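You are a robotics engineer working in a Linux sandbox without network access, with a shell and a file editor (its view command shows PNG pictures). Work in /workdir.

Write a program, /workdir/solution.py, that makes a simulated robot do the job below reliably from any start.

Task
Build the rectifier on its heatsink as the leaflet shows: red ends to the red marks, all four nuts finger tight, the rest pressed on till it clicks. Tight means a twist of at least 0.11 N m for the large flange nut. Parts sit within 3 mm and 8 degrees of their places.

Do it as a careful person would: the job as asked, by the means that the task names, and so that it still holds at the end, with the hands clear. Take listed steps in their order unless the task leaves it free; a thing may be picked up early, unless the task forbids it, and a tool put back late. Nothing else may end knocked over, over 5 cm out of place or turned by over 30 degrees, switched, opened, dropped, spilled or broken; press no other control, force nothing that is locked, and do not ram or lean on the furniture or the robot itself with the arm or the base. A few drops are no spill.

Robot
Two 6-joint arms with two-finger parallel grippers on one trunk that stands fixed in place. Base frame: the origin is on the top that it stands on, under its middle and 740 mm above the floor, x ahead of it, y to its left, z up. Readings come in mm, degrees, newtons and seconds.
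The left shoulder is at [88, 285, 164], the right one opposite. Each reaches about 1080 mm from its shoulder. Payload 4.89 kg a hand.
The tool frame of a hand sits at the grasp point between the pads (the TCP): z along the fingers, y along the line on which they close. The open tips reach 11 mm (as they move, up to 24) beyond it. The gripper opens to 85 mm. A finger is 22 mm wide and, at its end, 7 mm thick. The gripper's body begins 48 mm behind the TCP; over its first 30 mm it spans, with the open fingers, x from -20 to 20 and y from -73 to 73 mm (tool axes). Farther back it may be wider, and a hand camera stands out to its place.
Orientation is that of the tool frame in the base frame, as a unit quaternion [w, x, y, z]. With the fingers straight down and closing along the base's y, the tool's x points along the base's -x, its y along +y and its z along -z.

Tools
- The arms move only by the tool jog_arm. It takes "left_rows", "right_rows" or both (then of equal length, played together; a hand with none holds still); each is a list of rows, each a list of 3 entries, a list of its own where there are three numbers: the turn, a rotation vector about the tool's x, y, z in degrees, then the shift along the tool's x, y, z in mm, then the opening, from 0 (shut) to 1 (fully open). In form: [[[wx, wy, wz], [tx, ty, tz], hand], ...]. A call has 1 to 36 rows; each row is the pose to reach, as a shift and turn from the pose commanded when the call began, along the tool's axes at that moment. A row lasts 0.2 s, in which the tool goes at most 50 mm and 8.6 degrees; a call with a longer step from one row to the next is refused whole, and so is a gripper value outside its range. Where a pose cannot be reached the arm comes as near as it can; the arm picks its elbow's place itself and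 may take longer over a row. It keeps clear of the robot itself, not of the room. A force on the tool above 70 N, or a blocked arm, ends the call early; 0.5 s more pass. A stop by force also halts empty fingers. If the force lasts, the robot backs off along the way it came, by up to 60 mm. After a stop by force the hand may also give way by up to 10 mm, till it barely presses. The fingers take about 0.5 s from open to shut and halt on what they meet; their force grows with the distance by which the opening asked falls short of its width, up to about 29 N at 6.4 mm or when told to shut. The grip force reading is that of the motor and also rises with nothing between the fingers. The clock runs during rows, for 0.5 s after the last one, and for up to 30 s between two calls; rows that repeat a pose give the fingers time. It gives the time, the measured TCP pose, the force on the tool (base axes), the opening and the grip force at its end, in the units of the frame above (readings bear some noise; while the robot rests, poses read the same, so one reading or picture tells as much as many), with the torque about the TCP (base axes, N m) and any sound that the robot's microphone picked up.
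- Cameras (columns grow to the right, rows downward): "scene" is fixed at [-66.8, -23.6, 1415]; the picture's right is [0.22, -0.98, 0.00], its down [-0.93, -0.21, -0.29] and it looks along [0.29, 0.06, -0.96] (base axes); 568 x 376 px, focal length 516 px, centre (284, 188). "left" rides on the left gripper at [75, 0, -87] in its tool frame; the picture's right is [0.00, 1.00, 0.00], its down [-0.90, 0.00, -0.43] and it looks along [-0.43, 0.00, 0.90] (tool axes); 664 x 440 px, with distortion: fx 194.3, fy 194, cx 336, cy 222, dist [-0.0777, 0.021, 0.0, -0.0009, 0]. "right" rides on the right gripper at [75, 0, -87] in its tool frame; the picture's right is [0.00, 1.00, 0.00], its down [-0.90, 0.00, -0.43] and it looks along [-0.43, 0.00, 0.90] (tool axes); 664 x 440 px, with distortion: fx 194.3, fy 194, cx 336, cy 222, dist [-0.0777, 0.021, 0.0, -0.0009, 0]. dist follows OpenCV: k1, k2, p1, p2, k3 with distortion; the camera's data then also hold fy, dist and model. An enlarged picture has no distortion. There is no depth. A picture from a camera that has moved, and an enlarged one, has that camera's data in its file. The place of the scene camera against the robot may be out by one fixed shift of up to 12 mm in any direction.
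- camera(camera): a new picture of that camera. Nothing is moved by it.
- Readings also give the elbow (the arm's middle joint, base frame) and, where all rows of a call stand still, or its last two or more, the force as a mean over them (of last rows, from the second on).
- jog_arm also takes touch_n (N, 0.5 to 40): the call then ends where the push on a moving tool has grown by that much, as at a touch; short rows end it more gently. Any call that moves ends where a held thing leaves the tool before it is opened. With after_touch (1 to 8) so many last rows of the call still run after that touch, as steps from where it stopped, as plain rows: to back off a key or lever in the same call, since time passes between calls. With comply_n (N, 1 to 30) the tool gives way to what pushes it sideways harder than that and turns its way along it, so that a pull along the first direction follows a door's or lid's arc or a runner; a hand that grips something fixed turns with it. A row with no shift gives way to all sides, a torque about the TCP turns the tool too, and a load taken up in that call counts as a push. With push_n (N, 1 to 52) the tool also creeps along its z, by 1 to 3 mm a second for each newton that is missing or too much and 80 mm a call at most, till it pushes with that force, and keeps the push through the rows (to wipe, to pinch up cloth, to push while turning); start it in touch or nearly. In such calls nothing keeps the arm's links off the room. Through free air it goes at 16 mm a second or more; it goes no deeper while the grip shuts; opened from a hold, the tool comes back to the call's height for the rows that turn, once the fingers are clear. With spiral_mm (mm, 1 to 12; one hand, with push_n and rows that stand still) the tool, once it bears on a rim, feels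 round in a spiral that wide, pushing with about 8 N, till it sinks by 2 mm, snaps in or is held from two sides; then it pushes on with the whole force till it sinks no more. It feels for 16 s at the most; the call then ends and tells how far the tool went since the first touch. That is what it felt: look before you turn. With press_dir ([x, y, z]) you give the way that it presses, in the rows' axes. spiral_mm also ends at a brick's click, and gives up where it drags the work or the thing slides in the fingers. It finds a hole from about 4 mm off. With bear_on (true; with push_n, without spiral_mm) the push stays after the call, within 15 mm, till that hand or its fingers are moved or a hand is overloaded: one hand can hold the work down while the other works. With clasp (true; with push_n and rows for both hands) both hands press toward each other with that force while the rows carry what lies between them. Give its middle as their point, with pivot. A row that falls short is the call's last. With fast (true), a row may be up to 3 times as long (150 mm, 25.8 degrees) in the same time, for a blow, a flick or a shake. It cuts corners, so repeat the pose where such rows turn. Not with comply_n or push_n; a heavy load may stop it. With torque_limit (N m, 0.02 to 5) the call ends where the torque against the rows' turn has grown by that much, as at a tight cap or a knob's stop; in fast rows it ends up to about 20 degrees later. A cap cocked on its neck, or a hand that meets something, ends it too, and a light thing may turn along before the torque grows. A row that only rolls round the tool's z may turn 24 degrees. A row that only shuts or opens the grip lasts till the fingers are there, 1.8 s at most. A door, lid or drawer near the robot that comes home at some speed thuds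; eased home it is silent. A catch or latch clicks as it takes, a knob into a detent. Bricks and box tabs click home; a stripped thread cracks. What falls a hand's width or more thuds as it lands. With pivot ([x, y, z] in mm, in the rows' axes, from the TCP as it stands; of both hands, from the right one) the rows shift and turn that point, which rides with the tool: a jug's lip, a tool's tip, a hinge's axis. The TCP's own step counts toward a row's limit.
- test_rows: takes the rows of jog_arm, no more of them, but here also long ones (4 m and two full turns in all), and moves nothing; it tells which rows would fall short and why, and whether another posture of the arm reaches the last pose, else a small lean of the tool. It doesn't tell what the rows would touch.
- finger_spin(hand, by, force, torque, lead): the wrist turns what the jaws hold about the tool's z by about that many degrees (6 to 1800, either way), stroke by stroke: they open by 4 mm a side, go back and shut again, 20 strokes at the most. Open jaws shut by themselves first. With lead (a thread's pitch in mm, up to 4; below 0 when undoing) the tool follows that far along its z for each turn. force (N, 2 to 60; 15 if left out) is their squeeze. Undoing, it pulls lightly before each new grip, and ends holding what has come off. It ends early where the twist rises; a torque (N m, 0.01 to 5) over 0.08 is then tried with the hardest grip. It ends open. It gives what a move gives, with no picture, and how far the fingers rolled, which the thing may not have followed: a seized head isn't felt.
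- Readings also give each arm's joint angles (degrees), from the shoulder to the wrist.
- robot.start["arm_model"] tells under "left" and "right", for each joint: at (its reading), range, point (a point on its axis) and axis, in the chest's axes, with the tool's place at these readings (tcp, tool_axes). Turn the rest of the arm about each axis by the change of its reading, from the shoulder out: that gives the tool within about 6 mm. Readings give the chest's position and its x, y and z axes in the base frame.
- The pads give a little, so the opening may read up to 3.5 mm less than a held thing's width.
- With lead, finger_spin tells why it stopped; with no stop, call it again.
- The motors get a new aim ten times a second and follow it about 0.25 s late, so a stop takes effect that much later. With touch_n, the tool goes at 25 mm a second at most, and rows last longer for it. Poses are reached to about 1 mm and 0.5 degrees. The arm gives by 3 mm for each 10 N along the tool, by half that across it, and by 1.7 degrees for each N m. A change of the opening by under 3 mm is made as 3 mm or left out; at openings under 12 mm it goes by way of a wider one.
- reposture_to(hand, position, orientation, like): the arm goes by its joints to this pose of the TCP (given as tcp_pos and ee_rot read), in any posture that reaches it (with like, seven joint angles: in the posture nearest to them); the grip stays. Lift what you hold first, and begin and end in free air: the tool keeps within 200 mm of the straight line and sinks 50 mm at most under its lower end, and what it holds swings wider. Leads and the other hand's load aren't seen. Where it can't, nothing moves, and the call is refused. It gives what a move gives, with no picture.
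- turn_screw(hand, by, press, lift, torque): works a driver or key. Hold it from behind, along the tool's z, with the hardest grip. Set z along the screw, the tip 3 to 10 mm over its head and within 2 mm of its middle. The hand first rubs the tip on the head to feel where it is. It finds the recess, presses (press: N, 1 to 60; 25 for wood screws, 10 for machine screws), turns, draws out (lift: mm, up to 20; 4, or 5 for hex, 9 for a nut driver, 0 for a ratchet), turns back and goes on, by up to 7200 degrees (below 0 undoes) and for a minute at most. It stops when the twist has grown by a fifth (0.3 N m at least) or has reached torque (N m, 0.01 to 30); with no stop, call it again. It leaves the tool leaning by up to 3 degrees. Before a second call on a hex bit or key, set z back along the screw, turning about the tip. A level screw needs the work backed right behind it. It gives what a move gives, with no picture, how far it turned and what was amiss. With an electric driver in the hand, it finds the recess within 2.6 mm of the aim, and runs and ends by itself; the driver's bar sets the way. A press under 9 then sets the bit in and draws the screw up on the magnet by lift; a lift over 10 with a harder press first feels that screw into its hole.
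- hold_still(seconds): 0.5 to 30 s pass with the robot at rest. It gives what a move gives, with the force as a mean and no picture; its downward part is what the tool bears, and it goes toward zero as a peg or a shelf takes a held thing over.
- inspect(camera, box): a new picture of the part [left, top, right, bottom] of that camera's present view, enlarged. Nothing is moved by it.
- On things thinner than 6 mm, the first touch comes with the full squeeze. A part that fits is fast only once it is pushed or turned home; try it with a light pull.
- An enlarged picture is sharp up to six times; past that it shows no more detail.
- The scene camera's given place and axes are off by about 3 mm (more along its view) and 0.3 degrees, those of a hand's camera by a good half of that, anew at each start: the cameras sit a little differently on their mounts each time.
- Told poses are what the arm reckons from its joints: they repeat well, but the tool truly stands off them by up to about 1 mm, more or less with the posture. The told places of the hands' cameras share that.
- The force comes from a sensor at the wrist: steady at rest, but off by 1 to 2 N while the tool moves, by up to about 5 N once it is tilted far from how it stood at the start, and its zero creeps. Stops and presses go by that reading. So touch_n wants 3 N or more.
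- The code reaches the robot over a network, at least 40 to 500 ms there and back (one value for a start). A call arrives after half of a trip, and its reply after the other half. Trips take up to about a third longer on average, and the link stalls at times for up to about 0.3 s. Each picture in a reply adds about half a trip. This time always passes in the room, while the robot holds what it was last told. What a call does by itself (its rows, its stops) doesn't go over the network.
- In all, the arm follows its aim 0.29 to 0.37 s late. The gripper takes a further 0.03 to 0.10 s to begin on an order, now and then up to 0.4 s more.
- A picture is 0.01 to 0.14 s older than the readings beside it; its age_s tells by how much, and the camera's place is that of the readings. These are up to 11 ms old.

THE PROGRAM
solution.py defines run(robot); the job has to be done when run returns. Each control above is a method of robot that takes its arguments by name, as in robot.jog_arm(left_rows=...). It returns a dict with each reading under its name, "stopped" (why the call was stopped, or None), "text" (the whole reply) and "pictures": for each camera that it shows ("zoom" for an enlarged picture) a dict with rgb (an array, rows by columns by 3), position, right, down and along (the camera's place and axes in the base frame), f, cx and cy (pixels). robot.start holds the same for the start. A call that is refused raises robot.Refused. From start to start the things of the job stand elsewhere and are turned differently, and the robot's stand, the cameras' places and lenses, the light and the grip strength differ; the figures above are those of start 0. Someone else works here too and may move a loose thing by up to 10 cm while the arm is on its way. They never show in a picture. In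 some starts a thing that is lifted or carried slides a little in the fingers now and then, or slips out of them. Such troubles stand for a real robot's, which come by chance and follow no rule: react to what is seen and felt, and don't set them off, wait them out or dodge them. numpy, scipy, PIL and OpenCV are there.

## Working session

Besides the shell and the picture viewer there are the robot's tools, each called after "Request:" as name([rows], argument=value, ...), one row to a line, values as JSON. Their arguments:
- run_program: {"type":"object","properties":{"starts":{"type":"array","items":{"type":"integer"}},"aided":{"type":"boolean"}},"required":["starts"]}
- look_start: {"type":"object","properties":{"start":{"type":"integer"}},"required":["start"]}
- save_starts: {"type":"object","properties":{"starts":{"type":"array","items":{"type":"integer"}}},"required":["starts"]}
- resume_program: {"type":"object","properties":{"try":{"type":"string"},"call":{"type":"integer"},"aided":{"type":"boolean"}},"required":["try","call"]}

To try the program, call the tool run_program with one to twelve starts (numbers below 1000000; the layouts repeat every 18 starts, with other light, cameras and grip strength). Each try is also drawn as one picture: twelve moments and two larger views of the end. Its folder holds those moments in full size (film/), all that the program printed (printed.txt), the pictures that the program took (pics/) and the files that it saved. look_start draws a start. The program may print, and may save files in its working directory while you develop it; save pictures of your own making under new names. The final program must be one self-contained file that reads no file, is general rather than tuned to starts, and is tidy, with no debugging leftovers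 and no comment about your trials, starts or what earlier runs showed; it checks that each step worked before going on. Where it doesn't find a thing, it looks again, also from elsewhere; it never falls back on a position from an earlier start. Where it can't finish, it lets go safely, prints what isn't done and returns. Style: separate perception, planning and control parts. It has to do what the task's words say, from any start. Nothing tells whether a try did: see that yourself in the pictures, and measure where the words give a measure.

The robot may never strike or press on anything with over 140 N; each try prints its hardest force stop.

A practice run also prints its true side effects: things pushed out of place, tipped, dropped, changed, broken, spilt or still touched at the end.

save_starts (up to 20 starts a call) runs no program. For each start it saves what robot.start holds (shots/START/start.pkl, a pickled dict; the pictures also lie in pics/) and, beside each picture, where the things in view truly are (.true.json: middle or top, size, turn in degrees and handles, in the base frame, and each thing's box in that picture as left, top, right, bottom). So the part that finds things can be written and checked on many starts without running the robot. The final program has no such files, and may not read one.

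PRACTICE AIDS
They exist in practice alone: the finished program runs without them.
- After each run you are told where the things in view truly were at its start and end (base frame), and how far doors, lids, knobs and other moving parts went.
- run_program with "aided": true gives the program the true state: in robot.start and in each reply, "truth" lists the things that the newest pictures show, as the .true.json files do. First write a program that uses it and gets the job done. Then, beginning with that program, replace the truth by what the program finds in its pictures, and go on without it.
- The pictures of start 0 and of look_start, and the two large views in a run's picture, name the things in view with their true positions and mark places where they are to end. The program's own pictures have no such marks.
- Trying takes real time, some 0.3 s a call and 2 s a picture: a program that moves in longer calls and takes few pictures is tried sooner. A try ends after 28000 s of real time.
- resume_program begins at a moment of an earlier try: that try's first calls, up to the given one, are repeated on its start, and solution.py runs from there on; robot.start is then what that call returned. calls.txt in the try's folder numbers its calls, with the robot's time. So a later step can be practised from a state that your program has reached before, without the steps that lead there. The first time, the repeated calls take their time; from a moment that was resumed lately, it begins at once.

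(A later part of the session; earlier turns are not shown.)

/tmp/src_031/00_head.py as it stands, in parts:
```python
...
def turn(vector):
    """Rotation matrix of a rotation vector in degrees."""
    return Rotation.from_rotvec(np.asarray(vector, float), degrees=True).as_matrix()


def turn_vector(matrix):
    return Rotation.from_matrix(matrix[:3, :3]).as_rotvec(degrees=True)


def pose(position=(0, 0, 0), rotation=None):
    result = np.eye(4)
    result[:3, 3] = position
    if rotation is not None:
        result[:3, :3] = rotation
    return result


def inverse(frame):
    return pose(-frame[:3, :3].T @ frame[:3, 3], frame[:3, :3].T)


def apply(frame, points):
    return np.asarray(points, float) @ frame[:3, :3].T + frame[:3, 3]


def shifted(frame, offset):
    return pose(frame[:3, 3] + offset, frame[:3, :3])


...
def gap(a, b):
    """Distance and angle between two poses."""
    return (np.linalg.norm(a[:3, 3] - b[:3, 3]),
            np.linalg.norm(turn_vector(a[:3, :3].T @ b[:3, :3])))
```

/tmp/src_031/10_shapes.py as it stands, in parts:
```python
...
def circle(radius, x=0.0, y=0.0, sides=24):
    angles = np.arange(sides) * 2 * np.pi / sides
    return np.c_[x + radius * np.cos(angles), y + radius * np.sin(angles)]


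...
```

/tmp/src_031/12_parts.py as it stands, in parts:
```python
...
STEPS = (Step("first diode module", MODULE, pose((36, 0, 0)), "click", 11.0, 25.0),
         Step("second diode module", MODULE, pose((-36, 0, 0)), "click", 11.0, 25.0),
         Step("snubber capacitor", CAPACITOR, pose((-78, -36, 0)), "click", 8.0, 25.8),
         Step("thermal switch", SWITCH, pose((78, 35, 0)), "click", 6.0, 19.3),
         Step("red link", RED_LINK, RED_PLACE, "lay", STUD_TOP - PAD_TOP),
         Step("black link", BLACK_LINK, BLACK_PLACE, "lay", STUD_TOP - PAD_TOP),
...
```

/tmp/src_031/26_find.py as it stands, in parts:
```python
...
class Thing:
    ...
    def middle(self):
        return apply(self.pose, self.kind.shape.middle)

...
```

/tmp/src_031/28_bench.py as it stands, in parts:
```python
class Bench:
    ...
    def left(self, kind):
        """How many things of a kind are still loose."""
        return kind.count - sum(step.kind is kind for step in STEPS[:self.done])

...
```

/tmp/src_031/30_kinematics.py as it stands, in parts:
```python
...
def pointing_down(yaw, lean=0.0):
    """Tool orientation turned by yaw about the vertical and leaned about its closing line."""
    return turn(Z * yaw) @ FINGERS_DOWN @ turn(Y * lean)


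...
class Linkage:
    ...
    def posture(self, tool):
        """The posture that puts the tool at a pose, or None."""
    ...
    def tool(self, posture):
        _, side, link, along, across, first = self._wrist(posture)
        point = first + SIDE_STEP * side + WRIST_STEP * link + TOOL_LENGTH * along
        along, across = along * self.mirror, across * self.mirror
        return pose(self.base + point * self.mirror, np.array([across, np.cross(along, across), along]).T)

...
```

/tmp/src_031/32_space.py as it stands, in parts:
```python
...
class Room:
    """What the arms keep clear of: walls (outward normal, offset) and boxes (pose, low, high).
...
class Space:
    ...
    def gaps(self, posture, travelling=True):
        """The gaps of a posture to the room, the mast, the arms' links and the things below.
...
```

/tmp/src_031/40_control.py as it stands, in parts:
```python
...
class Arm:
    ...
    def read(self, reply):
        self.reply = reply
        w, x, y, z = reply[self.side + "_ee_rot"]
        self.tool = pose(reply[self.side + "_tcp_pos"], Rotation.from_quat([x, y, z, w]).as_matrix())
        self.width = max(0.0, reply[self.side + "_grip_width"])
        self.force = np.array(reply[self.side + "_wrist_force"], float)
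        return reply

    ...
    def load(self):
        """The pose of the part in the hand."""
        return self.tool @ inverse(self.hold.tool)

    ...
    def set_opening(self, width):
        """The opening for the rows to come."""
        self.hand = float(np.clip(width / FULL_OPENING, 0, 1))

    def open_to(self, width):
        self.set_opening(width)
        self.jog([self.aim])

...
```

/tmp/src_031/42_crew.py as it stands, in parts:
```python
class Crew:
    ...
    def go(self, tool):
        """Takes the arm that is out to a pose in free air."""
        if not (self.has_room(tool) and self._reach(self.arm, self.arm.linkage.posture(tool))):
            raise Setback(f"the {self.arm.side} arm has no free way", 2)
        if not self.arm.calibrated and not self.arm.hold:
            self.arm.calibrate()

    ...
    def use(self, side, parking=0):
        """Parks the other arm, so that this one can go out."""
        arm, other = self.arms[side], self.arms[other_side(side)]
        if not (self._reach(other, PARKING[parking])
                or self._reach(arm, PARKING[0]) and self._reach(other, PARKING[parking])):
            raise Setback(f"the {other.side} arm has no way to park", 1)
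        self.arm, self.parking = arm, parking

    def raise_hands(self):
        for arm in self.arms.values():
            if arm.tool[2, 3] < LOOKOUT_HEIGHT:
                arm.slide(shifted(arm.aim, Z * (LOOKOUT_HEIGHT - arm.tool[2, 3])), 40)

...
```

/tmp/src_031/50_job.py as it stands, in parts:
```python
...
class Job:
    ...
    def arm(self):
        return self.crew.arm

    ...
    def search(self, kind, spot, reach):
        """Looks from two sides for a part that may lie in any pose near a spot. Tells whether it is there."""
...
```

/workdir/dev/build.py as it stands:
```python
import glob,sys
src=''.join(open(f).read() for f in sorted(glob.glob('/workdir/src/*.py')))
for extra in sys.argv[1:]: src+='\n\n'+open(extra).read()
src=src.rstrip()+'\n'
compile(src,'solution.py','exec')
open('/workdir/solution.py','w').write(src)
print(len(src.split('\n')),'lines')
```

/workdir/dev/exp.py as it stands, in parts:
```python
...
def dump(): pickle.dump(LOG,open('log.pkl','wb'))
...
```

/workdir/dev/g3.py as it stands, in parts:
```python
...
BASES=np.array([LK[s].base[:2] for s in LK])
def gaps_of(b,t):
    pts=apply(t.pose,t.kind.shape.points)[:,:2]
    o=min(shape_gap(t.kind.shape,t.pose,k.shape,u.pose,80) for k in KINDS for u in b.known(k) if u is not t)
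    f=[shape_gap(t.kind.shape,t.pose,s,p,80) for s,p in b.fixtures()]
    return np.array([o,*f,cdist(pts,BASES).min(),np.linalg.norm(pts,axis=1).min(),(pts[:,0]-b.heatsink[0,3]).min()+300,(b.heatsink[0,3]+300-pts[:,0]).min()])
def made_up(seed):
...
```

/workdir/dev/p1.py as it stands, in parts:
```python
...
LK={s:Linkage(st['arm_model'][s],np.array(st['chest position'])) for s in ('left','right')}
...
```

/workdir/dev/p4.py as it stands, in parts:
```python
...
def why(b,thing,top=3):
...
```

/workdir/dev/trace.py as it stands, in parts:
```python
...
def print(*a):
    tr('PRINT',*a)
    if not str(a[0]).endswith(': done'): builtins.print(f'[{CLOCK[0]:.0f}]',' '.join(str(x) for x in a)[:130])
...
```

```bash
cd /workdir; sed -i 's/^LIM=.*/LIM=np.array([4,8,16,85,85,15,42])/' dev/g3.py; export OMP_NUM_THREADS=1 OPENBLAS_NUM_THREADS=1; (timeout 540 python3 dev/g3.py 1000 54 > /tmp/g3a.txt 2>&1 &) ; timeout 540 python3 dev/g3.py 2016 54 > /tmp/g3b.txt 2>&1; sleep 5; cat /tmp/g3a.txt /tmp/g3b.txt | awk '{print $3}' | sort | uniq -c; cat /tmp/g3a.txt /tmp/g3b.txt | grep False | cut -c1-330
```

```text
     12 False
     96 True
1002 12 False 3s mod:r1 mod:l3 cap:l4g1 swi:l0 lin:l0 black link NO PLAN [215. 386.  21.] 2s 1:l0 2:l0 3:l0 nut 4 UNKNOWN boo:l0 sen:l1
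1016 8 False 4s mod:l4g1 mod:l0 cap:l1 swi:l0 lin:l8L15>relay[237. 653.][358. -38.] lin:l2 lin:l1 1:l0 2:r7(2s) NOPATH1 3:r0 4:r0 boo:r0 sen:r13L15>relay[168. 359.][358.  22.] sen:r0
1034 8 False 6s mod:l4g1 mod:l1 cap:l0 swi:l0 lin:l1 lin:l1 1:l9L15>relay[101.  45.][338.   2.](2s) 1:l0 2:l4 3:l0 4:l0 boo:l1g1 current sensor NO PLAN [ 95. 318.   8.] 3s
1035 9 False 7s mod:l16g1L30>relay[154. 518.][346.  14.] mod:l1 mod:l2g1 cap:r2 swi:r0 lin:l2 lin:l21g1L45>relay[439. 636.][346.  14.] lin:l1 1:r2 2:r5 3:l14 4:l0 boo:l0 current sensor NO PLAN [ 79. 308.   8.] 3s
1042 16 False 9s first diode module NO PLAN [128. 328.  18.] 5s mod:r1 cap:r5g1 swi:r1 lin:r0 lin:l2 1:l0 2:l0 3:l0 4:l7L15>relay[ 144. -301.][355. -36.](2s) 4:l0 boo:l0 sen:l1
1046 2 False 9s mod:r2 mod:r1 cap:r1 swi:r0 red link NO PLAN [233. 374.  21.] 3s lin:r2 1:r7L15>relay[322. 153.][315. 225.](5s) 1:r0 2:r0 3:l2 4:l1 boo:l1 sen:l9g1L15>relay[ 125. -296.][ 316. -195.] sen:l1g1
1050 6 False 3s mod:r2g1 mod:r2 cap:r1 swi:r0 lin:r2 lin:r1 1:r0 2:r1 3:r0 4:r0 boo:r0 current sensor NO PLAN [ 161. -380.    8.] 2s
1053 9 False 7s mod:l16g2L30>relay[127. 543.][346.  14.] mod:l0 mod:l9g1 cap:r2 swi:r0 lin:r13L15>relay[248. 462.][346.  14.] lin:r1 black link NO PLAN [430. 641.  21.] 2s 1:r1 2:r0 3:l12 4:l1 boo:l1 sen:r15g1L15>relay[147. 299.][346.  14.] sen:r1
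2025 9 False 10s mod:l14g1L30>relay[136. 578.][346.  14.] mod:l1 mod:l2 cap:r2 swi:r0 lin:l10L15>relay[200. 518.][346.  14.] lin:l1 black link NO PLAN [439. 641.  21.] 3s 1:r9L15>relay[ 32. 278.][346.  14.] 1:r0 2:r0 3:r6L15>relay[ 13. 178.][346.  14.] 3:r0 4:r0 boo:r1 sen:r16g1L15>relay[140. 324.][346.  14.] sen:r1
2043 9 False 8s mod:l16g2L30>relay[ 69. 581.][346.  14.] mod:l0 mod:l1 cap:r2 swi:r0 red link NO PLAN [183. 450.  21.] 2s lin:l18L30>relay[444. 620.][346.  14.] lin:l0 1:r9L15>relay[ 35. 272.][346.  14.](2s) 1:r0 2:r0 3:l10 4:l0 boo:l0 sen:r2
2045 11 False 6s mod:r1 mod:r1 cap:r1 swi:r0 lin:r2 lin:r1 1:r4 2:r0 3:r0 nut 4 NO PLAN [ 152. -368.    6.] 5s boo:l2 sen:l1
2068 16 False 8s mod:r13g1L15>relay[188. 383.][395. -56.] mod:r1 mod:r2 cap:r1 swi:r0 lin:r1 lin:l3 1:l0 2:l0 3:l0 nut 4 NO PLAN [ 124. -319.    6.] 5s boo:l16L30>relay[87. 44.][335. -36.] boo:l2g1 sen:l1
```

```bash
cd /workdir; cat dev/p4.py; python3 - <<'E'
import sys; sys.argv=['x','none']
exec(open('/workdir/dev/g3.py').read())
print(BASES, LK['left'].base, LK['left'].limits)
E
```

```text
__name__='x'; exec(open('/workdir/dev/p1.py').read())
def why(b,thing,top=3):
    kind=thing.kind; P=Planner(b,LK,'right',LK['right'].posture(pose((275,-60,390),pointing_down(0)))); rows=[]; obs=b.obstacles(thing)
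    for gi,grip in enumerate(kind.grips):
      for sign in (1,-1):
        for slant in range(-180,180,15):
            R=grip_rotation(grip,sign,slant)
            for side in P._rough_costs(thing.pose,grip,R,True):
                for h in P._usable(holds(kind,grip,sign,slant),thing.pose,thing.pose,None):
                    T=thing.pose@h.tool; lk=LK[side]; e=Space(lk,P.room,P.parked[side,0]); l=Space(lk,P.room,P.parked[side,0],h.load)
                    g=np.min([e.gaps(lk.posture(T),False),e.gaps(lk.posture(e.hover(T,-T[:3,2],60)),False),l.gaps(lk.posture(l.hover(T,Z,40)),False)],0)
                    hand=hand_shape(round(grip.width+7)); gs=[shape_gap(hand,T,s,p,7.0) for s,p in obs]
                    rows.append((min(g.min()-6,min(gs)-2),side,gi,sign,slant,g.round(),round(min(gs),1),int(np.argmin(gs)),round(angle_between(T[:3,2],-Z))))
    rows.sort(key=lambda r:-r[0])
    print('   heatsink',b.heatsink[:2,3].round(),'thing',thing.middle.round(),round(heading(thing.pose[:3,1])),len(rows),'ok',sum(r[0]>0 for r in rows))
    for r in rows[:top]: print('     ',round(r[0],1),*r[1:])
def state(run,start,call):
    st=pickle.load(open(glob.glob(f'/workdir/runs/{run:03d}_start{start}*/states.pkl')[0],'rb')); st=st[max(c for c in st if c<=call)]
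    b=Bench(st['H']); b.leaflet=st['leaflet']; b.done=st['done']; b.looks[:]=st['looks']; b.loose=[Thing(kind_of(k),*r) for k,*r in st['loose']]; return b
[[  60.   419.9]
 [  60.  -420.1]] [ 60.  419.9 164.1] [[-170.  170.]
 [ -95.  112.]
 [   2.  164.]
 [ -66.  273.]
 [-170.  170.]
 [-175.  175.]]
```

```bash
cd /workdir; cat > dev/g4.py <<'E'
import sys; cases=sys.argv[1:]; sys.argv=['x','none']
exec(open('/workdir/dev/p4.py').read()); exec(open('/workdir/dev/g3.py').read())
for c in cases:
    seed,x,y=map(int,c.split(',')); b=made_up(seed); t=min(b.loose,key=lambda t:np.linalg.norm(t.middle[:2]-(x,y)))
    st=[k for k,s in enumerate(STEPS) if s.kind is t.kind][-1]
    b.done=st; b.loose=[u for u in b.loose if u is t or b.left(u.kind) and u.kind is not t.kind]
    print(seed,t.kind.name,gaps_of(b,t)[[0,1,-5,-4]].round()); why(b,t,4)
E
python3 dev/g4.py 1002,215,386 1034,95,318 1035,79,308 1042,128,328 1046,233,374 1050,161,-380 1053,430,641 2025,439,641 2043,183,450 2045,152,-368 2068,124,-319
```

```text
1002 black sleeved link [ 8. 75. 80. 96.]
   heatsink [314. 122.] thing [215. 386.  21.] -133 120 ok 0
      -20.9 left 1 1 -45 [188. 170. -15. 317.  53.] 4.3 7 45
      -20.9 left 1 -1 45 [188. 170. -15. 317.  53.] 7.0 0 45
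      -20.9 right 1 1 -45 [154.  91. 139. -15.  -7.] 4.3 7 45
      -20.9 right 1 -1 45 [154.  91. 139. -15.  -7.] 7.0 0 45
1034 current sensor [80. 80. 80. 86.]
   heatsink [318. 322.] thing [ 95. 318.   8.] -30 130 ok 0
      -18.0 right 1 1 -45 [183.  97. 140. -12.  -2.] -2.5 0 45
      -20.0 left 1 -1 45 [253. 172. -14. 336.  -2.] 7.0 0 45
      -20.0 right 1 -1 45 [184.  97. 140. -14.  -2.] 7.0 0 45
      -20.6 right 1 1 -30 [244.  83. 126. -15.  41.] 7.0 0 30
1035 current sensor [ 80.  80.  80. 102.]
   heatsink [266. 274.] thing [ 79. 308.   8.] 3 127 ok 0
      -2.1 left 0 1 45 [197.  72.   4. 345.  53.] 7.0 0 45
      -2.1 left 0 -1 -45 [197.  56.   4. 345.  53.] 7.0 0 45
      -2.4 right 0 1 30 [267.  30. 105.   4.  53.] 7.0 0 30
      -2.4 right 0 -1 -30 [267.  30. 104.   4.  53.] 7.0 0 30
1042 diode module [60. 80. 80. 92.]
   heatsink [315. 124.] thing [128. 328.  18.] 53 361 ok 0
      -1.0 left 1 1 45 [163. 172.   5. 329.  22.] 7.0 0 45
      -1.0 right 1 1 45 [179. 107. 141.   5.  22.] 7.0 0 45
      -5.8 right 1 1 30 [231.  88. 125.   0.  53.] 7.0 0 30
      -5.8 right 1 -1 -30 [231.  88. 125.   0.  53.] 7.0 0 30
1046 red sleeved link [ 67.  80.  80. 117.]
   heatsink [315.  25.] thing [233. 374.  21.] -136 128 ok 0
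      -0.1 left 1 1 -45 [168. 169.   6. 321.  53.] 7.0 0 45
      -0.1 left 1 -1 45 [168. 169.   6. 321.  53.] 7.0 0 45
      -0.1 right 1 1 -45 [148. 101. 139.   6.  29.] 7.0 0 45
      -0.1 right 1 -1 45 [148. 101. 139.   6.  29.] 7.0 0 45
1050 current sensor [80. 80. 80. 90.]
   heatsink [317. -75.] thing [ 161. -380.    8.] 79 122 ok 0
      -16.2 right 0 1 45 [115. 175. -10. 285.  53.] 7.0 0 45
      -16.2 right 0 -1 -45 [115. 175. -10. 285.  53.] 7.0 0 45
      -16.5 left 0 1 30 [ 44.  60. 128. -11.  53.] 7.0 0 30
      -16.5 left 0 -1 -30 [ 44.  60. 128. -11.  53.] 7.0 0 30
1053 black sleeved link [ 55.  80.  22. 420.]
   heatsink [266. 274.] thing [430. 641.  21.] 34 99 ok 0
      -2.9 left 1 1 15 [ 49. 211.  50. 392.   9.] -0.9 6 15
      -4.8 left 1 1 15 [ 47. 210.  50. 391.  10.] -2.8 6 15
      -5.8 left 0 -1 30 [ 26. 229.  92. 492.   0.] 5.1 6 30
      -5.8 left 0 -1 30 [ 30. 229.  92. 489.   0.] 5.1 6 30
2025 black sleeved link [ 76.  80.  72. 375.]
   heatsink [266. 274.] thing [439. 641.  21.] 88 128 ok 0
      -0.7 left 0 -1 -30 [ 39. 202.  54. 389.  13.] 1.3 6 30
      -0.9 left 0 1 15 [ 49. 218.  72. 404.   5.] 5.0 6 15
      -0.9 left 0 -1 -15 [ 49. 218.  72. 404.   5.] 7.0 0 15
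      -1.0 left 0 -1 -30 [ 39. 200.  53. 378.  14.] 1.0 6 30
2043 red sleeved link [42. 14. 80. 89.]
   heatsink [266. 274.] thing [183. 450.  21.] -129 90 ok 0
      -10.6 left 0 1 45 [253. 236.  -5. 337.  22.] 7.0 0 45
      -10.6 left 0 -1 -45 [253. 236.  -5. 337.  22.] 7.0 0 45
      -16.6 left 0 1 45 [252. 228. -11. 332.  22.] 7.0 0 45
      -16.6 left 0 -1 -45 [252. 228. -11. 332.  22.] 7.0 0 45
2045 large flange nut [80. 80. 80. 97.]
   heatsink [315. -78.] thing [ 152. -368.    6.] 116 266 ok 0
      -10.2 right 3 1 45 [218. 170.  -4. 320.  53.] 7.0 0 45
      -10.2 right 3 -1 -45 [218. 170.  -4. 320.  53.] -6.0 13 45
      -10.2 left 3 1 45 [ 53. 101. 140.  -4.  27.] 7.0 0 45
      -10.2 left 3 -1 -45 [ 53. 101. 140.  -4.  27.] -6.0 13 45
2068 large flange nut [ 80.  80.  80. 111.]
   heatsink [315. 124.] thing [ 124. -319.    6.] 163 261 ok 0
      -0.7 left 2 1 45 [ 69. 105. 141.   5.  40.] 7.0 0 45
      -0.7 left 2 -1 -45 [ 69. 105. 141.   5.  40.] 7.0 0 45
      -0.7 right 2 1 45 [137. 177.   5. 336.  53.] 7.0 0 45
      -0.7 right 2 -1 -45 [137. 177.   5. 336.  53.] 7.0 0 45
```

```bash
cd /workdir; cat dev/x1b.py; cat dev/c2.py | head -50; python3 -c "
import pickle
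for f in ('bound','bound2'):
    d=pickle.load(open(f'/workdir/dev/{f}.pkl','rb')); print(len(d),str(d[0])[:600])"
```

```text
def HOOK(job):
    crew=job.crew; crew.raise_hands(); crew.use('right'); arm=crew.arm; arm.calibrated=True
    home=pose((330,120,390),pointing_down(0)); crew.go(home)
    seed=int(abs(job.crew.arms['left'].lens.told[0,3]*1000+job.arm.robot.start['right_tcp_pos'][1]*77))%100000
    rng=np.random.default_rng(seed); out=[]
    # pose noise
    robot=arm.robot; rec=[]
    for k in range(1):
        d=rng.uniform(-12,12,3)
        r=robot.jog_arm(right_rows=[[[0,0,0],d.tolist(),1.0]]); p=robot.camera(camera='right'); pic=p['pictures']['right']
        rec.append((d,r['right_tcp_pos'],r['right_ee_rot'],p.get('right_tcp_pos'),p.get('right_ee_rot'),pic['position'],pic['right'],pic['along']))
    arm.read(r); arm.forget_aim(); arm.move(home)
    space=crew.space(); lk=arm.linkage; p0=lk.posture(arm.aim); n=0
    free=Room([(X,5000)],[(pose((4000,0,0)),(0,0,0),(1,1,1))],(pose((4000,0,0)),(0,0,0),(1,1,1))); space.room=free
    while n<200:
        c=crew.arms['left'].linkage.base[:2]
        a=rng.uniform(-100,30); rad=rng.uniform(110,330)
        xy=c+rad*np.array([math.cos(math.radians(a)),math.sin(math.radians(a))])
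        R=pointing_down(rng.uniform(-180,180),0 if rng.random()<0.6 else rng.uniform(-45,45))
        goal=pose((*xy,rng.uniform(22,45)),R); g=space.gaps(lk.posture(goal),False)[1:4]
        if not (-20<g[0]<35 and g[1:].min()>10) or gap(goal,home)[1]>140: continue
        away=unit(np.r_[xy-c,0]); ok=False
        for dx,dz in ((0,120),(50,80),(100,80),(150,80)):
            hov=shifted(goal,away*dx+Z*dz)
            if space.gaps(lk.posture(hov),False)[1:4].min()>max(45,g.min()+5): ok=True; break
        if not ok: continue
        hp=lk.posture(hov); ps=[p0+(hp-p0)*s for s in np.linspace(0,1,13)[1:]]
        if min(space.gaps(p,False)[1:4].min() for p in ps)<40: continue
        poses=[lk.tool(p) for p in ps]+[shifted(hov,(goal[:3,3]-hov[:3,3])*s) for s in np.linspace(0,1,21)[1:]]
        rows=[[turn_vector(inverse(arm.aim)@t).tolist(),(inverse(arm.aim)@t)[:3,3].tolist(),0.45] for t in poses]
        try: text=robot.test_rows(right_rows=rows)['text']
        except robot.Refused as e: text='REFUSED '+str(e)
        out.append((poses,text)); n+=1
    pickle.dump(dict(rec=rec,out=out,model=robot.start['arm_model'],chest=robot.start['chest position'],other=crew.arms['left'].posture),open('x1.pkl','wb'))
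exec(open('/workdir/dev/lib.py').read())
st=pickle.load(open('/workdir/shots/0/start.pkl','rb'))
LK={s:Linkage(st['arm_model'][s],np.array(st['chest position'])) for s in ('left','right')}
def spheres(PP): return np.vstack([MAST]+[np.vstack(LK[s].spheres(LK[s].posture(p.tool))[:3]) for s,p in zip(('right','left'),PP)])
starts=[int(a) for a in sys.argv[1:]] or range(36,54)
ims=[]
for s in starts:
    t0=time.time(); PP=plans(s); F=[Finder(p,spheres(PP)) for p in PP]; t1=time.time()
    hs=[f.heatsink() for f in F]; h=max([x for x in hs if x],key=lambda x:x.count*x.share); H=h.pose
    T=truth(s); Ht=[t for t in T if 'heatsink' in t['name']][0]['centre']
    lf=LeafletFinder(H)
    for f in F: lf.add(f)
    Lf=lf.best(); t2=time.time()
    Lt=[t for t in T if t['name']=='leaflet' and abs(t['centre'][1]-Ht[1])<300][0]
    print(f"== {s} H err",H[:2,3]-Ht[:2],[round(x.share,2) if x else None for x in hs],'leaflet',(apply(Lf,(0,96,0))[:2]-Lt['centre'][:2],round(heading(Lf[:3,0])-Lt['yaw'],1)) if Lf is not None else None,f'{t1-t0:.1f} {t2-t1:.1f}')
    hit=set()
    for f in F:
        f.keep_to(apply(H,np.c_[oblong(1000,620,-20,-40),np.full(4,-46)])); f.block_out(HEATSINK_BODY,H,3); f.block_out(LEAFLET,Lf,3)
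        t0=time.time(); found=f.parts(); out=[]
        for th in found:
            c=(th.hull.min(0)+th.hull.max(0))/2
            cand=[(np.linalg.norm(th.middle[:2]-t['centre'][:2]),i,t) for i,t in enumerate(T) if t['name']==th.kind.name]
            d,i,t=min(cand,key=lambda x:x[0]); dy=wrap(heading(th.pose[:3,0])-t['yaw'],th.kind.period or 1); tilt=angle_between(th.pose[:3,2],Z)
            bad=d>5 or abs(dy)>6 or abs(tilt-t['tilt'])>4
            if d<20: hit.add(i)
            out.append(f"{th.kind.name.split()[0 if 'link' in th.kind.name else -1][:5]}:{th.quality:.2f}"+(f"!!(d{d:.0f} y{dy:.0f} t{tilt:.0f}/{t['tilt']} @{th.middle.round()})" if bad else ''))
        miss=[(t['name'],t['centre'][:2]) for t in T if any(t['name']==k.name for k in KINDS) and f.shows(np.array(t['centre'],float)[None]+np.c_[circle(15,sides=8),np.zeros(8)]).all() and not any(th.kind.name==t['name'] and np.linalg.norm(th.middle[:2]-t['centre'][:2])<20 for th in found)]
        print('  ',f'{time.time()-t0:.1f}s',' '.join(out),'MISS' if miss else '',miss or '')
        if len(starts)<4:
            p=f.plan; p2=copy.copy(p); p2.rgb=u8(p.rgb*(0.55+0.45*f.open[...,None])); ims.append(np.rot90(overlay(p2,[(th.kind.shape,th.pose) for th in found])))
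if ims: Image.fromarray(cv2.resize(np.hstack([np.vstack(ims[i:i+2][::-1]) for i in range(0,len(ims),2)]),None,fx=0.8 if len(ims)<5 else .55,fy=0.8 if len(ims)<5 else .55,interpolation=cv2.INTER_AREA)).save('/workdir/v/a.png')Traceback (most recent call last):
  File "<string>", line 4, in <module>
    d=pickle.load(open(f'/workdir/dev/{f}.pkl','rb')); print(len(d),str(d[0])[:600])
AttributeError: Can't get attribute 'Linkage' on <module '__main__' (<class '_frozen_importlib.BuiltinImporter'>)>
```

```bash
cd /workdir; cat > dev/x2.py <<'E'
def HOOK(job):
    crew=job.crew; crew.raise_hands(); crew.use('right'); arm=crew.arm; arm.mount_share=1
    rng=np.random.default_rng(5); out=[]; robot=arm.robot
    free=Room([(X,5000)],[(pose((4000,0,0)),(0,0,0),(1,1,1))],[(pose((4000,0,0)),(0,0,0),(1,1,1))])
    for which,home,width in (('left',pose((330,120,390),pointing_down(0)),50),('left',pose((330,120,390),pointing_down(0)),10),('right',pose((330,-120,390),pointing_down(0)),50),('right',pose((330,-120,390),pointing_down(0)),10)):
        arm.set_opening(width); crew.go(home); arm.open_to(width)
        space=crew.space(); lk=arm.linkage; p0=lk.posture(arm.aim); n=0; space.room=free
        c=crew.arms[which].linkage.base[:2]
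        for trial in range(4000):
            if n>=70: break
            a=rng.uniform(-110,0)*(1 if which=='left' else -1); away=turn(Z*a)@X
            lean=rng.choice([0,15,30,45,45,60,60]); mis=rng.uniform(-50,50) if lean else rng.uniform(-180,180)
            up=rng.random()<0.8
            R=pointing_down(a+mis+(180 if not up else 0),lean if up else -lean)
            if lean and R[:,2]@away>0: R=pointing_down(a+mis+(180 if not up else 0),-lean if up else lean)
            z=rng.uniform(15,35)
            line=[pose((*(c+r*away[:2]),z),R) for r in np.linspace(220,76,25)]
            qs=[lk.posture(t) for t in line]
            g=np.array([space.gaps(q,False)[1:4] for q in qs])
            if g[0].min()<25 or not np.isfinite(g[:20]).all() or gap(line[0],home)[1]>150: continue
            ps=[p0+(qs[0]-p0)*s for s in np.linspace(0,1,12)[1:]]
            if min(space.gaps(p,False)[1:4].min() for p in ps)<20: continue
            poses=[lk.tool(p) for p in ps]+line
            rows=[[turn_vector(inverse(arm.aim)@t).tolist(),(inverse(arm.aim)@t)[:3,3].tolist(),width/85] for t in poses]
            try: text=robot.test_rows(right_rows=rows)['text']
            except robot.Refused as e: text='REFUSED '+str(e)
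            out.append(dict(which=which,width=width,a=a,lean=lean,mis=mis,z=z,line=line,g=g,text=text)); n+=1
    pickle.dump(dict(out=out,other=crew.arms['left'].posture),open('x2.pkl','wb'))
E
python3 dev/build.py dev/trace.py dev/x2.py
```

```text
2881 lines
```

Request:
run_program(starts=[1])

```text
start 1: the program ran to its end; ended at 124 s after 289 calls; force stops 0; side effects: none; picture: runs/032_start1/film.png
truly, at the start (base frame, mm): red sleeved link middle [450.0, 380.0, 21.0], turned -165.0 degrees; black sleeved link middle [460.0, 41.0, 21.0], turned -52.0 degrees; diode module middle [164.0, -39.0, 18.0], turned 166.0 degrees; large flange nut middle [316.0, -302.0, 6.0], turned 135.0 degrees; large flange nut middle [383.0, -271.0, 6.0], turned 64.0 degrees; diode module middle [273.0, 334.0, 18.0], turned -24.0 degrees; large flange nut middle [308.0, 171.0, 6.0], turned 85.0 degrees; large flange nut middle [476.0, -224.0, 6.0], turned 20.0 degrees; terminal boot middle [357.0, -179.0, 14.0], turned -108.0 degrees; current sensor middle [159.0, -273.0, 9.0], turned -101.0 degrees; thermal switch middle [264.0, -257.0, 10.0], turned -146.0 degrees; snubber capacitor middle [217.0, -295.0, 13.0], turned -173.0 degrees; leaflet middle [629.0, 3.0, 133.0], turned -90.0 degrees; link rest middle [410.0, 260.0, 7.0], turned -90.0 degrees; finned heatsink middle [315.0, 25.0, 33.0], turned -90.0 degrees
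truly, at the end (base frame, mm): red sleeved link middle [450.0, 380.0, 21.0], turned -165.0 degrees; black sleeved link middle [460.0, 41.0, 21.0], turned -52.0 degrees; diode module middle [164.0, -39.0, 18.0], turned 166.0 degrees; large flange nut middle [316.0, -302.0, 6.0], turned 135.0 degrees; large flange nut middle [383.0, -271.0, 6.0], turned 64.0 degrees; diode module middle [273.0, 334.0, 18.0], turned -24.0 degrees; large flange nut middle [308.0, 171.0, 6.0], turned 85.0 degrees; large flange nut middle [476.0, -224.0, 6.0], turned 20.0 degrees; terminal boot middle [357.0, -179.0, 14.0], turned -108.0 degrees; current sensor middle [159.0, -273.0, 9.0], turned -101.0 degrees; thermal switch middle [264.0, -257.0, 10.0], turned -146.0 degrees; snubber capacitor middle [217.0, -295.0, 13.0], turned -173.0 degrees; finned heatsink middle [315.0, 25.0, 33.0], turned -90.0 degrees; leaflet middle [629.0, 3.0, 133.0], turned -90.0 degrees
```

```bash
cd /workdir; cat > dev/g5.py <<'E'
exec(open('/workdir/dev/lib.py').read())
D=pickle.load(open('/workdir/runs/032_start1/x2.pkl','rb')); O=D['out']
print(len(O)); 
for o in O[:3]+O[150:152]: print(o['text'][:600])
rs=np.linspace(220,76,25)
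rows=[]
for o in O:
    m=re.search(r'short: rows? (\d+).*?\(row (\d+): (.*?); short by ([\d.]+)',o['text'])
    if not m: rows.append((o['which'],o['width'],o['lean'],o['mis'],None,None,o['text'][:60])); continue
    k=int(m.group(1))-12
    g=o['g'][:,1:].min(1)
    rows.append((o['which'],o['width'],o['lean'],o['mis'],rs[k] if k>=0 else None,g[k] if k>=0 else None,m.group(3),m.group(2),m.group(4)))
for w in ('left','right'):
  for wd in (50,10):
    for lean in (0,15,30,45,60):
        R=[r for r in rows if r[:3]==(w,wd,lean)]
        R.sort(key=lambda r:abs(r[3]))
        print(w,wd,lean,' '.join(f"{abs(r[3]):.0f}:{r[4]:.0f}/{r[5]:.0f}" if r[4] else '-' for r in R))
import collections; print(collections.Counter(r[6] for r in rows))
E
python3 dev/g5.py
```

```text
280
right hand would fall short: row 21, 22, 23, 24, 25, 26, 27, 28, 29, 30, 31, 32, 33, 34, 35, 36 (row 21: the arm would meet the other arm; short by 6.0 mm and 0.0 degrees; no clear posture reaches the last pose from here)
right hand would fall short: row 35, 36 (row 35: the arm would meet the robot's body; short by 9.0 mm and 0.0 degrees; no clear posture reaches the last pose from here; it does with the tool turned by [18.0, 15.0, 18.0] degrees about the base axes)
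right hand would fall short: row 26, 27, 28, 29, 30, 31, 32, 33, 34, 35, 36 (row 26: the arm would meet the other arm; short by 4.0 mm and 0.0 degrees; no clear posture reaches the last pose from here)
right hand would fall short: row 29, 30, 31, 32, 33, 34, 35, 36 (row 29: the arm would meet the robot's body; short by 6.0 mm and 0.0 degrees; no clear posture reaches the last pose from here)
right hand would fall short: row 32, 33, 34, 35, 36 (row 32: the arm would meet the robot's body; short by 4.0 mm and 0.0 degrees; no clear posture reaches the last pose from here)
left 50 0 6:166/-22 12:172/-11 17:166/-15 20:160/-19 - 65:154/-14 - 130:148/-16 141:130/-25 143:136/-22 151:130/-22 155:136/-17
left 50 15 6:142/-7 6:148/-7 6:142/-11 13:106/-20 17:142/-6 17:142/-8 19:142/-7 20:142/-9 21:148/-0 27:136/-3 29:136/-7 32:136/-3 32:130/-6 35:130/-8 39:136/-6 45:124/-16
left 50 30 7:100/-23 17:106/-21 26:118/-12 26:112/-18 30:112/-18 33:112/-20 44:124/-12
left 50 45 1:100/-21 2:106/-15 6:106/-18 10:106/-19 12:106/-18 16:112/-14 18:124/-5 19:94/-33 20:106/-23 27:112/-18 28:124/-8 30:100/-32 31:112/-20 33:118/-14 42:124/-12 42:124/-12
left 50 60 2:88/-35 3:112/-11 5:82/-42 5:118/-7 6:94/-29 8:100/-24 9:82/-43 11:88/-38 12:118/-8 14:94/-32 18:88/-40 23:118/-11 26:112/-19 33:112/-21 39:100/-36 47:118/-18 48:112/-26 49:130/-8 49:118/-20
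left 10 0 19:166/-10 21:166/-11 26:160/-10 37:142/-17 - - 54:130/-31 - - 84:148/-25 96:142/-32 101:154/-19 108:142/-29 109:160/-11 110:190/3 155:130/-23
left 10 15 3:142/-12 7:142/-12 19:142/-7 23:136/-7 25:136/-7 28:142/-6 37:136/-5 48:130/-11 49:130/-12
left 10 30 2:106/-15 12:106/-20 22:112/-16 25:112/-17 26:112/-18 34:112/-21 42:118/-18 48:124/-12
left 10 45 4:100/-22 10:100/-25 12:100/-26 16:94/-33 16:106/-21 17:106/-20 20:100/-27 20:100/-29 22:106/-22 39:112/-22 44:112/-24
left 10 60 0:88/-33 3:112/-12 3:106/-16 3:100/-23 4:112/-11 5:100/-23 10:118/-7 10:94/-32 14:124/-4 17:94/-33 17:88/-40 19:100/-28 22:94/-36 24:106/-23 24:112/-18 31:112/-21 35:106/-28 36:100/-32 37:112/-22 38:112/-21 41:112/-22 42:106/-29 44:106/-31 44:106/-29 44:112/-25 50:112/-25
right 50 0 
right 50 15 
right 50 30 4:118/-16 4:118/-14 4:118/-14 9:118/-19 9:118/-9 11:118/-22 14:118/-25 16:130/-16 23:124/-6 26:148/-3 27:148/-6 30:154/-3 30:154/-3
right 50 45 2:100/-21 6:94/-30 6:106/-17 7:100/-23 14:118/-9 15:100/-27 17:112/-16 18:106/-21 19:100/-27 20:118/-10 20:94/-34 22:106/-23 26:100/-30 27:106/-24 29:118/-13 30:118/-14 32:118/-14 34:118/-14 34:118/-15 36:124/-10 39:124/-10 39:124/-11 40:118/-17 40:130/-4 41:118/-17 42:118/-17 47:124/-12
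right 50 60 1:94/-28 1:118/-5 1:94/-29 2:118/-5 4:118/-6 6:106/-17 8:100/-24 9:118/-8 11:100/-26 12:112/-13 14:106/-20 15:124/-4 16:118/-9 17:106/-21 17:118/-10 17:118/-10 20:100/-27 23:118/-13 26:118/-13 29:130/-3 36:112/-21 36:100/-34 37:136/1 38:130/-5 41:106/-29 41:136/-0 42:136/-1 43:112/-24 45:118/-18 45:112/-25
right 10 0 
right 10 15 
right 10 30 3:118/-16 4:118/-11 4:118/-14 7:118/-10 10:118/-9 11:118/-9 18:118/-8 20:136/-12 21:142/-8 23:118/-11 29:124/-7 38:166/1
right 10 45 1:106/-16 1:106/-16 2:106/-16 3:100/-22 4:100/-23 5:100/-23 6:106/-17 8:112/-13 12:106/-19 12:94/-32 14:106/-19 15:106/-20 16:100/-26 19:94/-33 21:106/-22 28:106/-25 31:112/-19 31:118/-14 33:112/-21 35:112/-22 35:106/-27 36:106/-27 37:124/-10 37:124/-10 39:124/-11 39:124/-11 40:130/-5 42:130/-5 45:112/-23 48:142/-0
right 10 60 1:118/-5 1:124/1 1:112/-10 2:100/-21 3:106/-16 4:100/-23 4:118/-6 7:100/-24 13:112/-15 15:118/-9 22:100/-28 23:118/-12 23:100/-29 24:100/-31 25:118/-13 26:118/-13 30:100/-32 32:118/-14 32:100/-33 33:106/-27 34:112/-20 35:94/-40 37:112/-22 42:106/-29 45:112/-25 49:106/-32 49:112/-25 50:118/-19
Counter({"the arm would meet the robot's body": 231, 'the arm would meet the other arm': 43, 'joint 6 at its end (1 is at the shoulder)': 6})
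```

```bash
cd /workdir; cat > dev/g6.py <<'E'
exec(open('/workdir/dev/lib.py').read())
D=pickle.load(open('/workdir/runs/032_start1/x2.pkl','rb')); O=D['out']
rs=np.linspace(220,76,25); B=[]
for o in O:
    m=re.search(r'short: rows? (\d+).*?\(row (\d+): (.*?); short by ([\d.]+) mm and ([\d.]+)',o['text'])
    if not m or 'joint' in m.group(3): continue
    k=int(m.group(1))-12
    if k<1: continue
    r=rs[k]+float(m.group(4)); T=o['line'][k]; away=turn(Z*o['a'])@X
    T=shifted(T,away*float(m.group(4)))
    B.append(dict(o,r=r,T=T,why=m.group(3),up=T[2,0]))
pickle.dump(B,open('/workdir/dev/b3.pkl','wb'))
if __name__=='__main__':
  for lean in (60,45):
    print('lean',lean)
    for b in sorted([b for b in B if b['lean']==lean and abs(b['mis'])<25],key=lambda b:abs(b['a'])):
        print(f"{b['which'][0]} a{abs(b['a']):.0f} z{b['z']:.0f} m{b['mis']:.0f} {'U' if b['up']>0 else 'D'} r{b['r']:.0f} {'B' if 'body' in b['why'] else 'A'}",end=' | ')
    print()
E
python3 dev/g6.py
```

```text
lean 60
r a0 z21 m7 U r105 B | l a1 z20 m-17 U r103 B | r a4 z29 m-17 U r126 B | r a5 z28 m6 U r111 B | l a7 z17 m-17 U r95 B | l a8 z27 m-24 U r113 B | r a8 z24 m-3 U r110 B | l a11 z29 m-24 U r115 B | l a11 z30 m-4 U r118 B | r a14 z26 m-12 U r116 B | l a15 z15 m-5 U r89 B | r a15 z34 m23 D r124 B | l a17 z34 m5 U r125 B | l a21 z34 m-3 U r119 B | r a22 z35 m4 U r122 B | l a22 z20 m-0 U r94 B | r a23 z26 m-2 U r104 B | l a24 z33 m-3 U r121 B | r a26 z34 m2 U r123 B | r a27 z28 m-22 U r107 B | r a31 z31 m13 U r119 B | r a31 z33 m1 U r123 B | l a32 z27 m-3 D r112 B | r a34 z34 m-1 U r126 B | r a35 z17 m1 U r98 B | l a36 z19 m18 U r96 B | r a36 z21 m8 U r106 B | l a41 z16 m-2 D r96 B | r a41 z25 m-20 U r108 B | l a42 z19 m-19 U r106 B | r a48 z23 m14 U r113 B | l a51 z22 m5 U r108 B |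 r a51 z28 m17 U r122 B | r a52 z35 m1 U r130 B | l a52 z30 m-12 U r123 B | r a53 z31 m-9 U r123 B | l a53 z15 m-10 U r98 B | r a54 z30 m-15 U r123 B | l a55 z21 m-6 U r102 B | l a56 z26 m23 U r122 B | r a56 z34 m-15 U r132 B | r a56 z29 m23 U r122 B | l a57 z33 m-14 U r128 B | l a59 z18 m-22 U r101 B | r a61 z28 m-1 U r118 B | r a63 z18 m1 U r98 B | l a65 z17 m-11 U r93 B | r a65 z28 m-16 U r124 B | r a65 z18 m-11 U r104 B | l a65 z27 m-8 U r109 B | l a66 z19 m3 U r103 B | l a66 z30 m10 U r121 B | r a67 z17 m-24 U r104 B | r a67 z33 m-4 U r126 B | l a68 z16 m-9 U r91 B | l a69 z21 m-14 U r98 B | r a71 z26 m17 U r111 B | r a73 z21 m-4 U r105 B | r a83 z28 m-23 U r108 B | 
lean 45
l a0 z16 m-16 U r102 B | l a5 z25 m-20 U r109 B | r a7 z25 m-12 U r112 B | l a8 z24 m-4 U r107 B | l a10 z28 m-22 U r110 B | r a11 z25 m-15 U r111 B | l a14 z26 m1 U r109 B | r a19 z21 m19 U r100 B | r a22 z19 m-22 U r111 B | l a23 z30 m-10 U r114 B | r a24 z18 m6 U r101 B | l a26 z31 m-16 U r111 B | r a27 z19 m15 D r108 B | r a28 z28 m3 U r108 B | l a29 z26 m-16 U r116 B | l a33 z19 m-12 D r104 B | r a34 z23 m-5 U r104 B | r a34 z31 m-18 U r110 B | r a34 z30 m6 D r114 B | r a35 z25 m-19 U r105 B | l a36 z33 m6 U r114 B | r a36 z20 m-4 U r104 B | l a38 z16 m-20 U r110 B | r a38 z24 m-7 U r104 B | l a39 z23 m19 U r100 B | r a42 z26 m14 D r114 B | r a43 z34 m14 U r125 B | l a44 z26 m2 U r109 B | r a44 z35 m-17 U r119 B | r a50 z24 m2 U r111 B | r a55 z30 m-20 U r122 B | l a56 z16 m-20 U r105 B | l a56 z26 m12 U r114 B | l a56 z19 m10 U r107 B | r a63 z27 m-6 U r114 B | l a64 z34 m18 U r127 B | l a67 z25 m17 U r113 B | r a69 z19 m20 U r101 B | r a72 z30 m21 U r111 B | r a73 z35 m8 U r116 B | r a75 z16 m-12 U r102 B | r a78 z26 m16 U r104 B | r a79 z24 m2 U r105 B | r a84 z32 m-1 U r110 B | r a84 z32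 m-1 U r111 B | 
```

```bash
cd /workdir; cat > dev/g7.py <<'E'
exec(open('/workdir/dev/lib.py').read())
B=pickle.load(open('/workdir/dev/b3.pkl','rb'))
im=np.full((700,1500,3),255,np.uint8)
for h,off in ((164,0),):
  for b in B:
    c=np.array([60,420 if b['which']=='left' else -420,h]); p=apply(inverse(b['T']),c)
    col=(0,0,0) if 'body' in b['why'] else (255,0,0)
    if b['which']=='right' and 'body' in b['why']: col=(0,0,255)
    cv2.circle(im,(int(350+p[0]*1.5),int(350+p[1]*1.5)),2,col,-1)
    cv2.circle(im,(int(800+np.hypot(p[0],p[1])*2.5),int(500+p[2]*2.5)),2,col,-1)
for r in (150,170,190): cv2.circle(im,(350,350),int(r*1.5),(0,200,0)); cv2.line(im,(int(800+r*2.5),0),(int(800+r*2.5),700),(0,200,0))
for z in (0,-50,-100,-150): cv2.line(im,(800,int(500+z*2.5)),(1500,int(500+z*2.5)),(0,200,0))
Image.fromarray(im).save('/workdir/v/a.png')
E
python3 dev/g7.py
```

```text
(no output)
```

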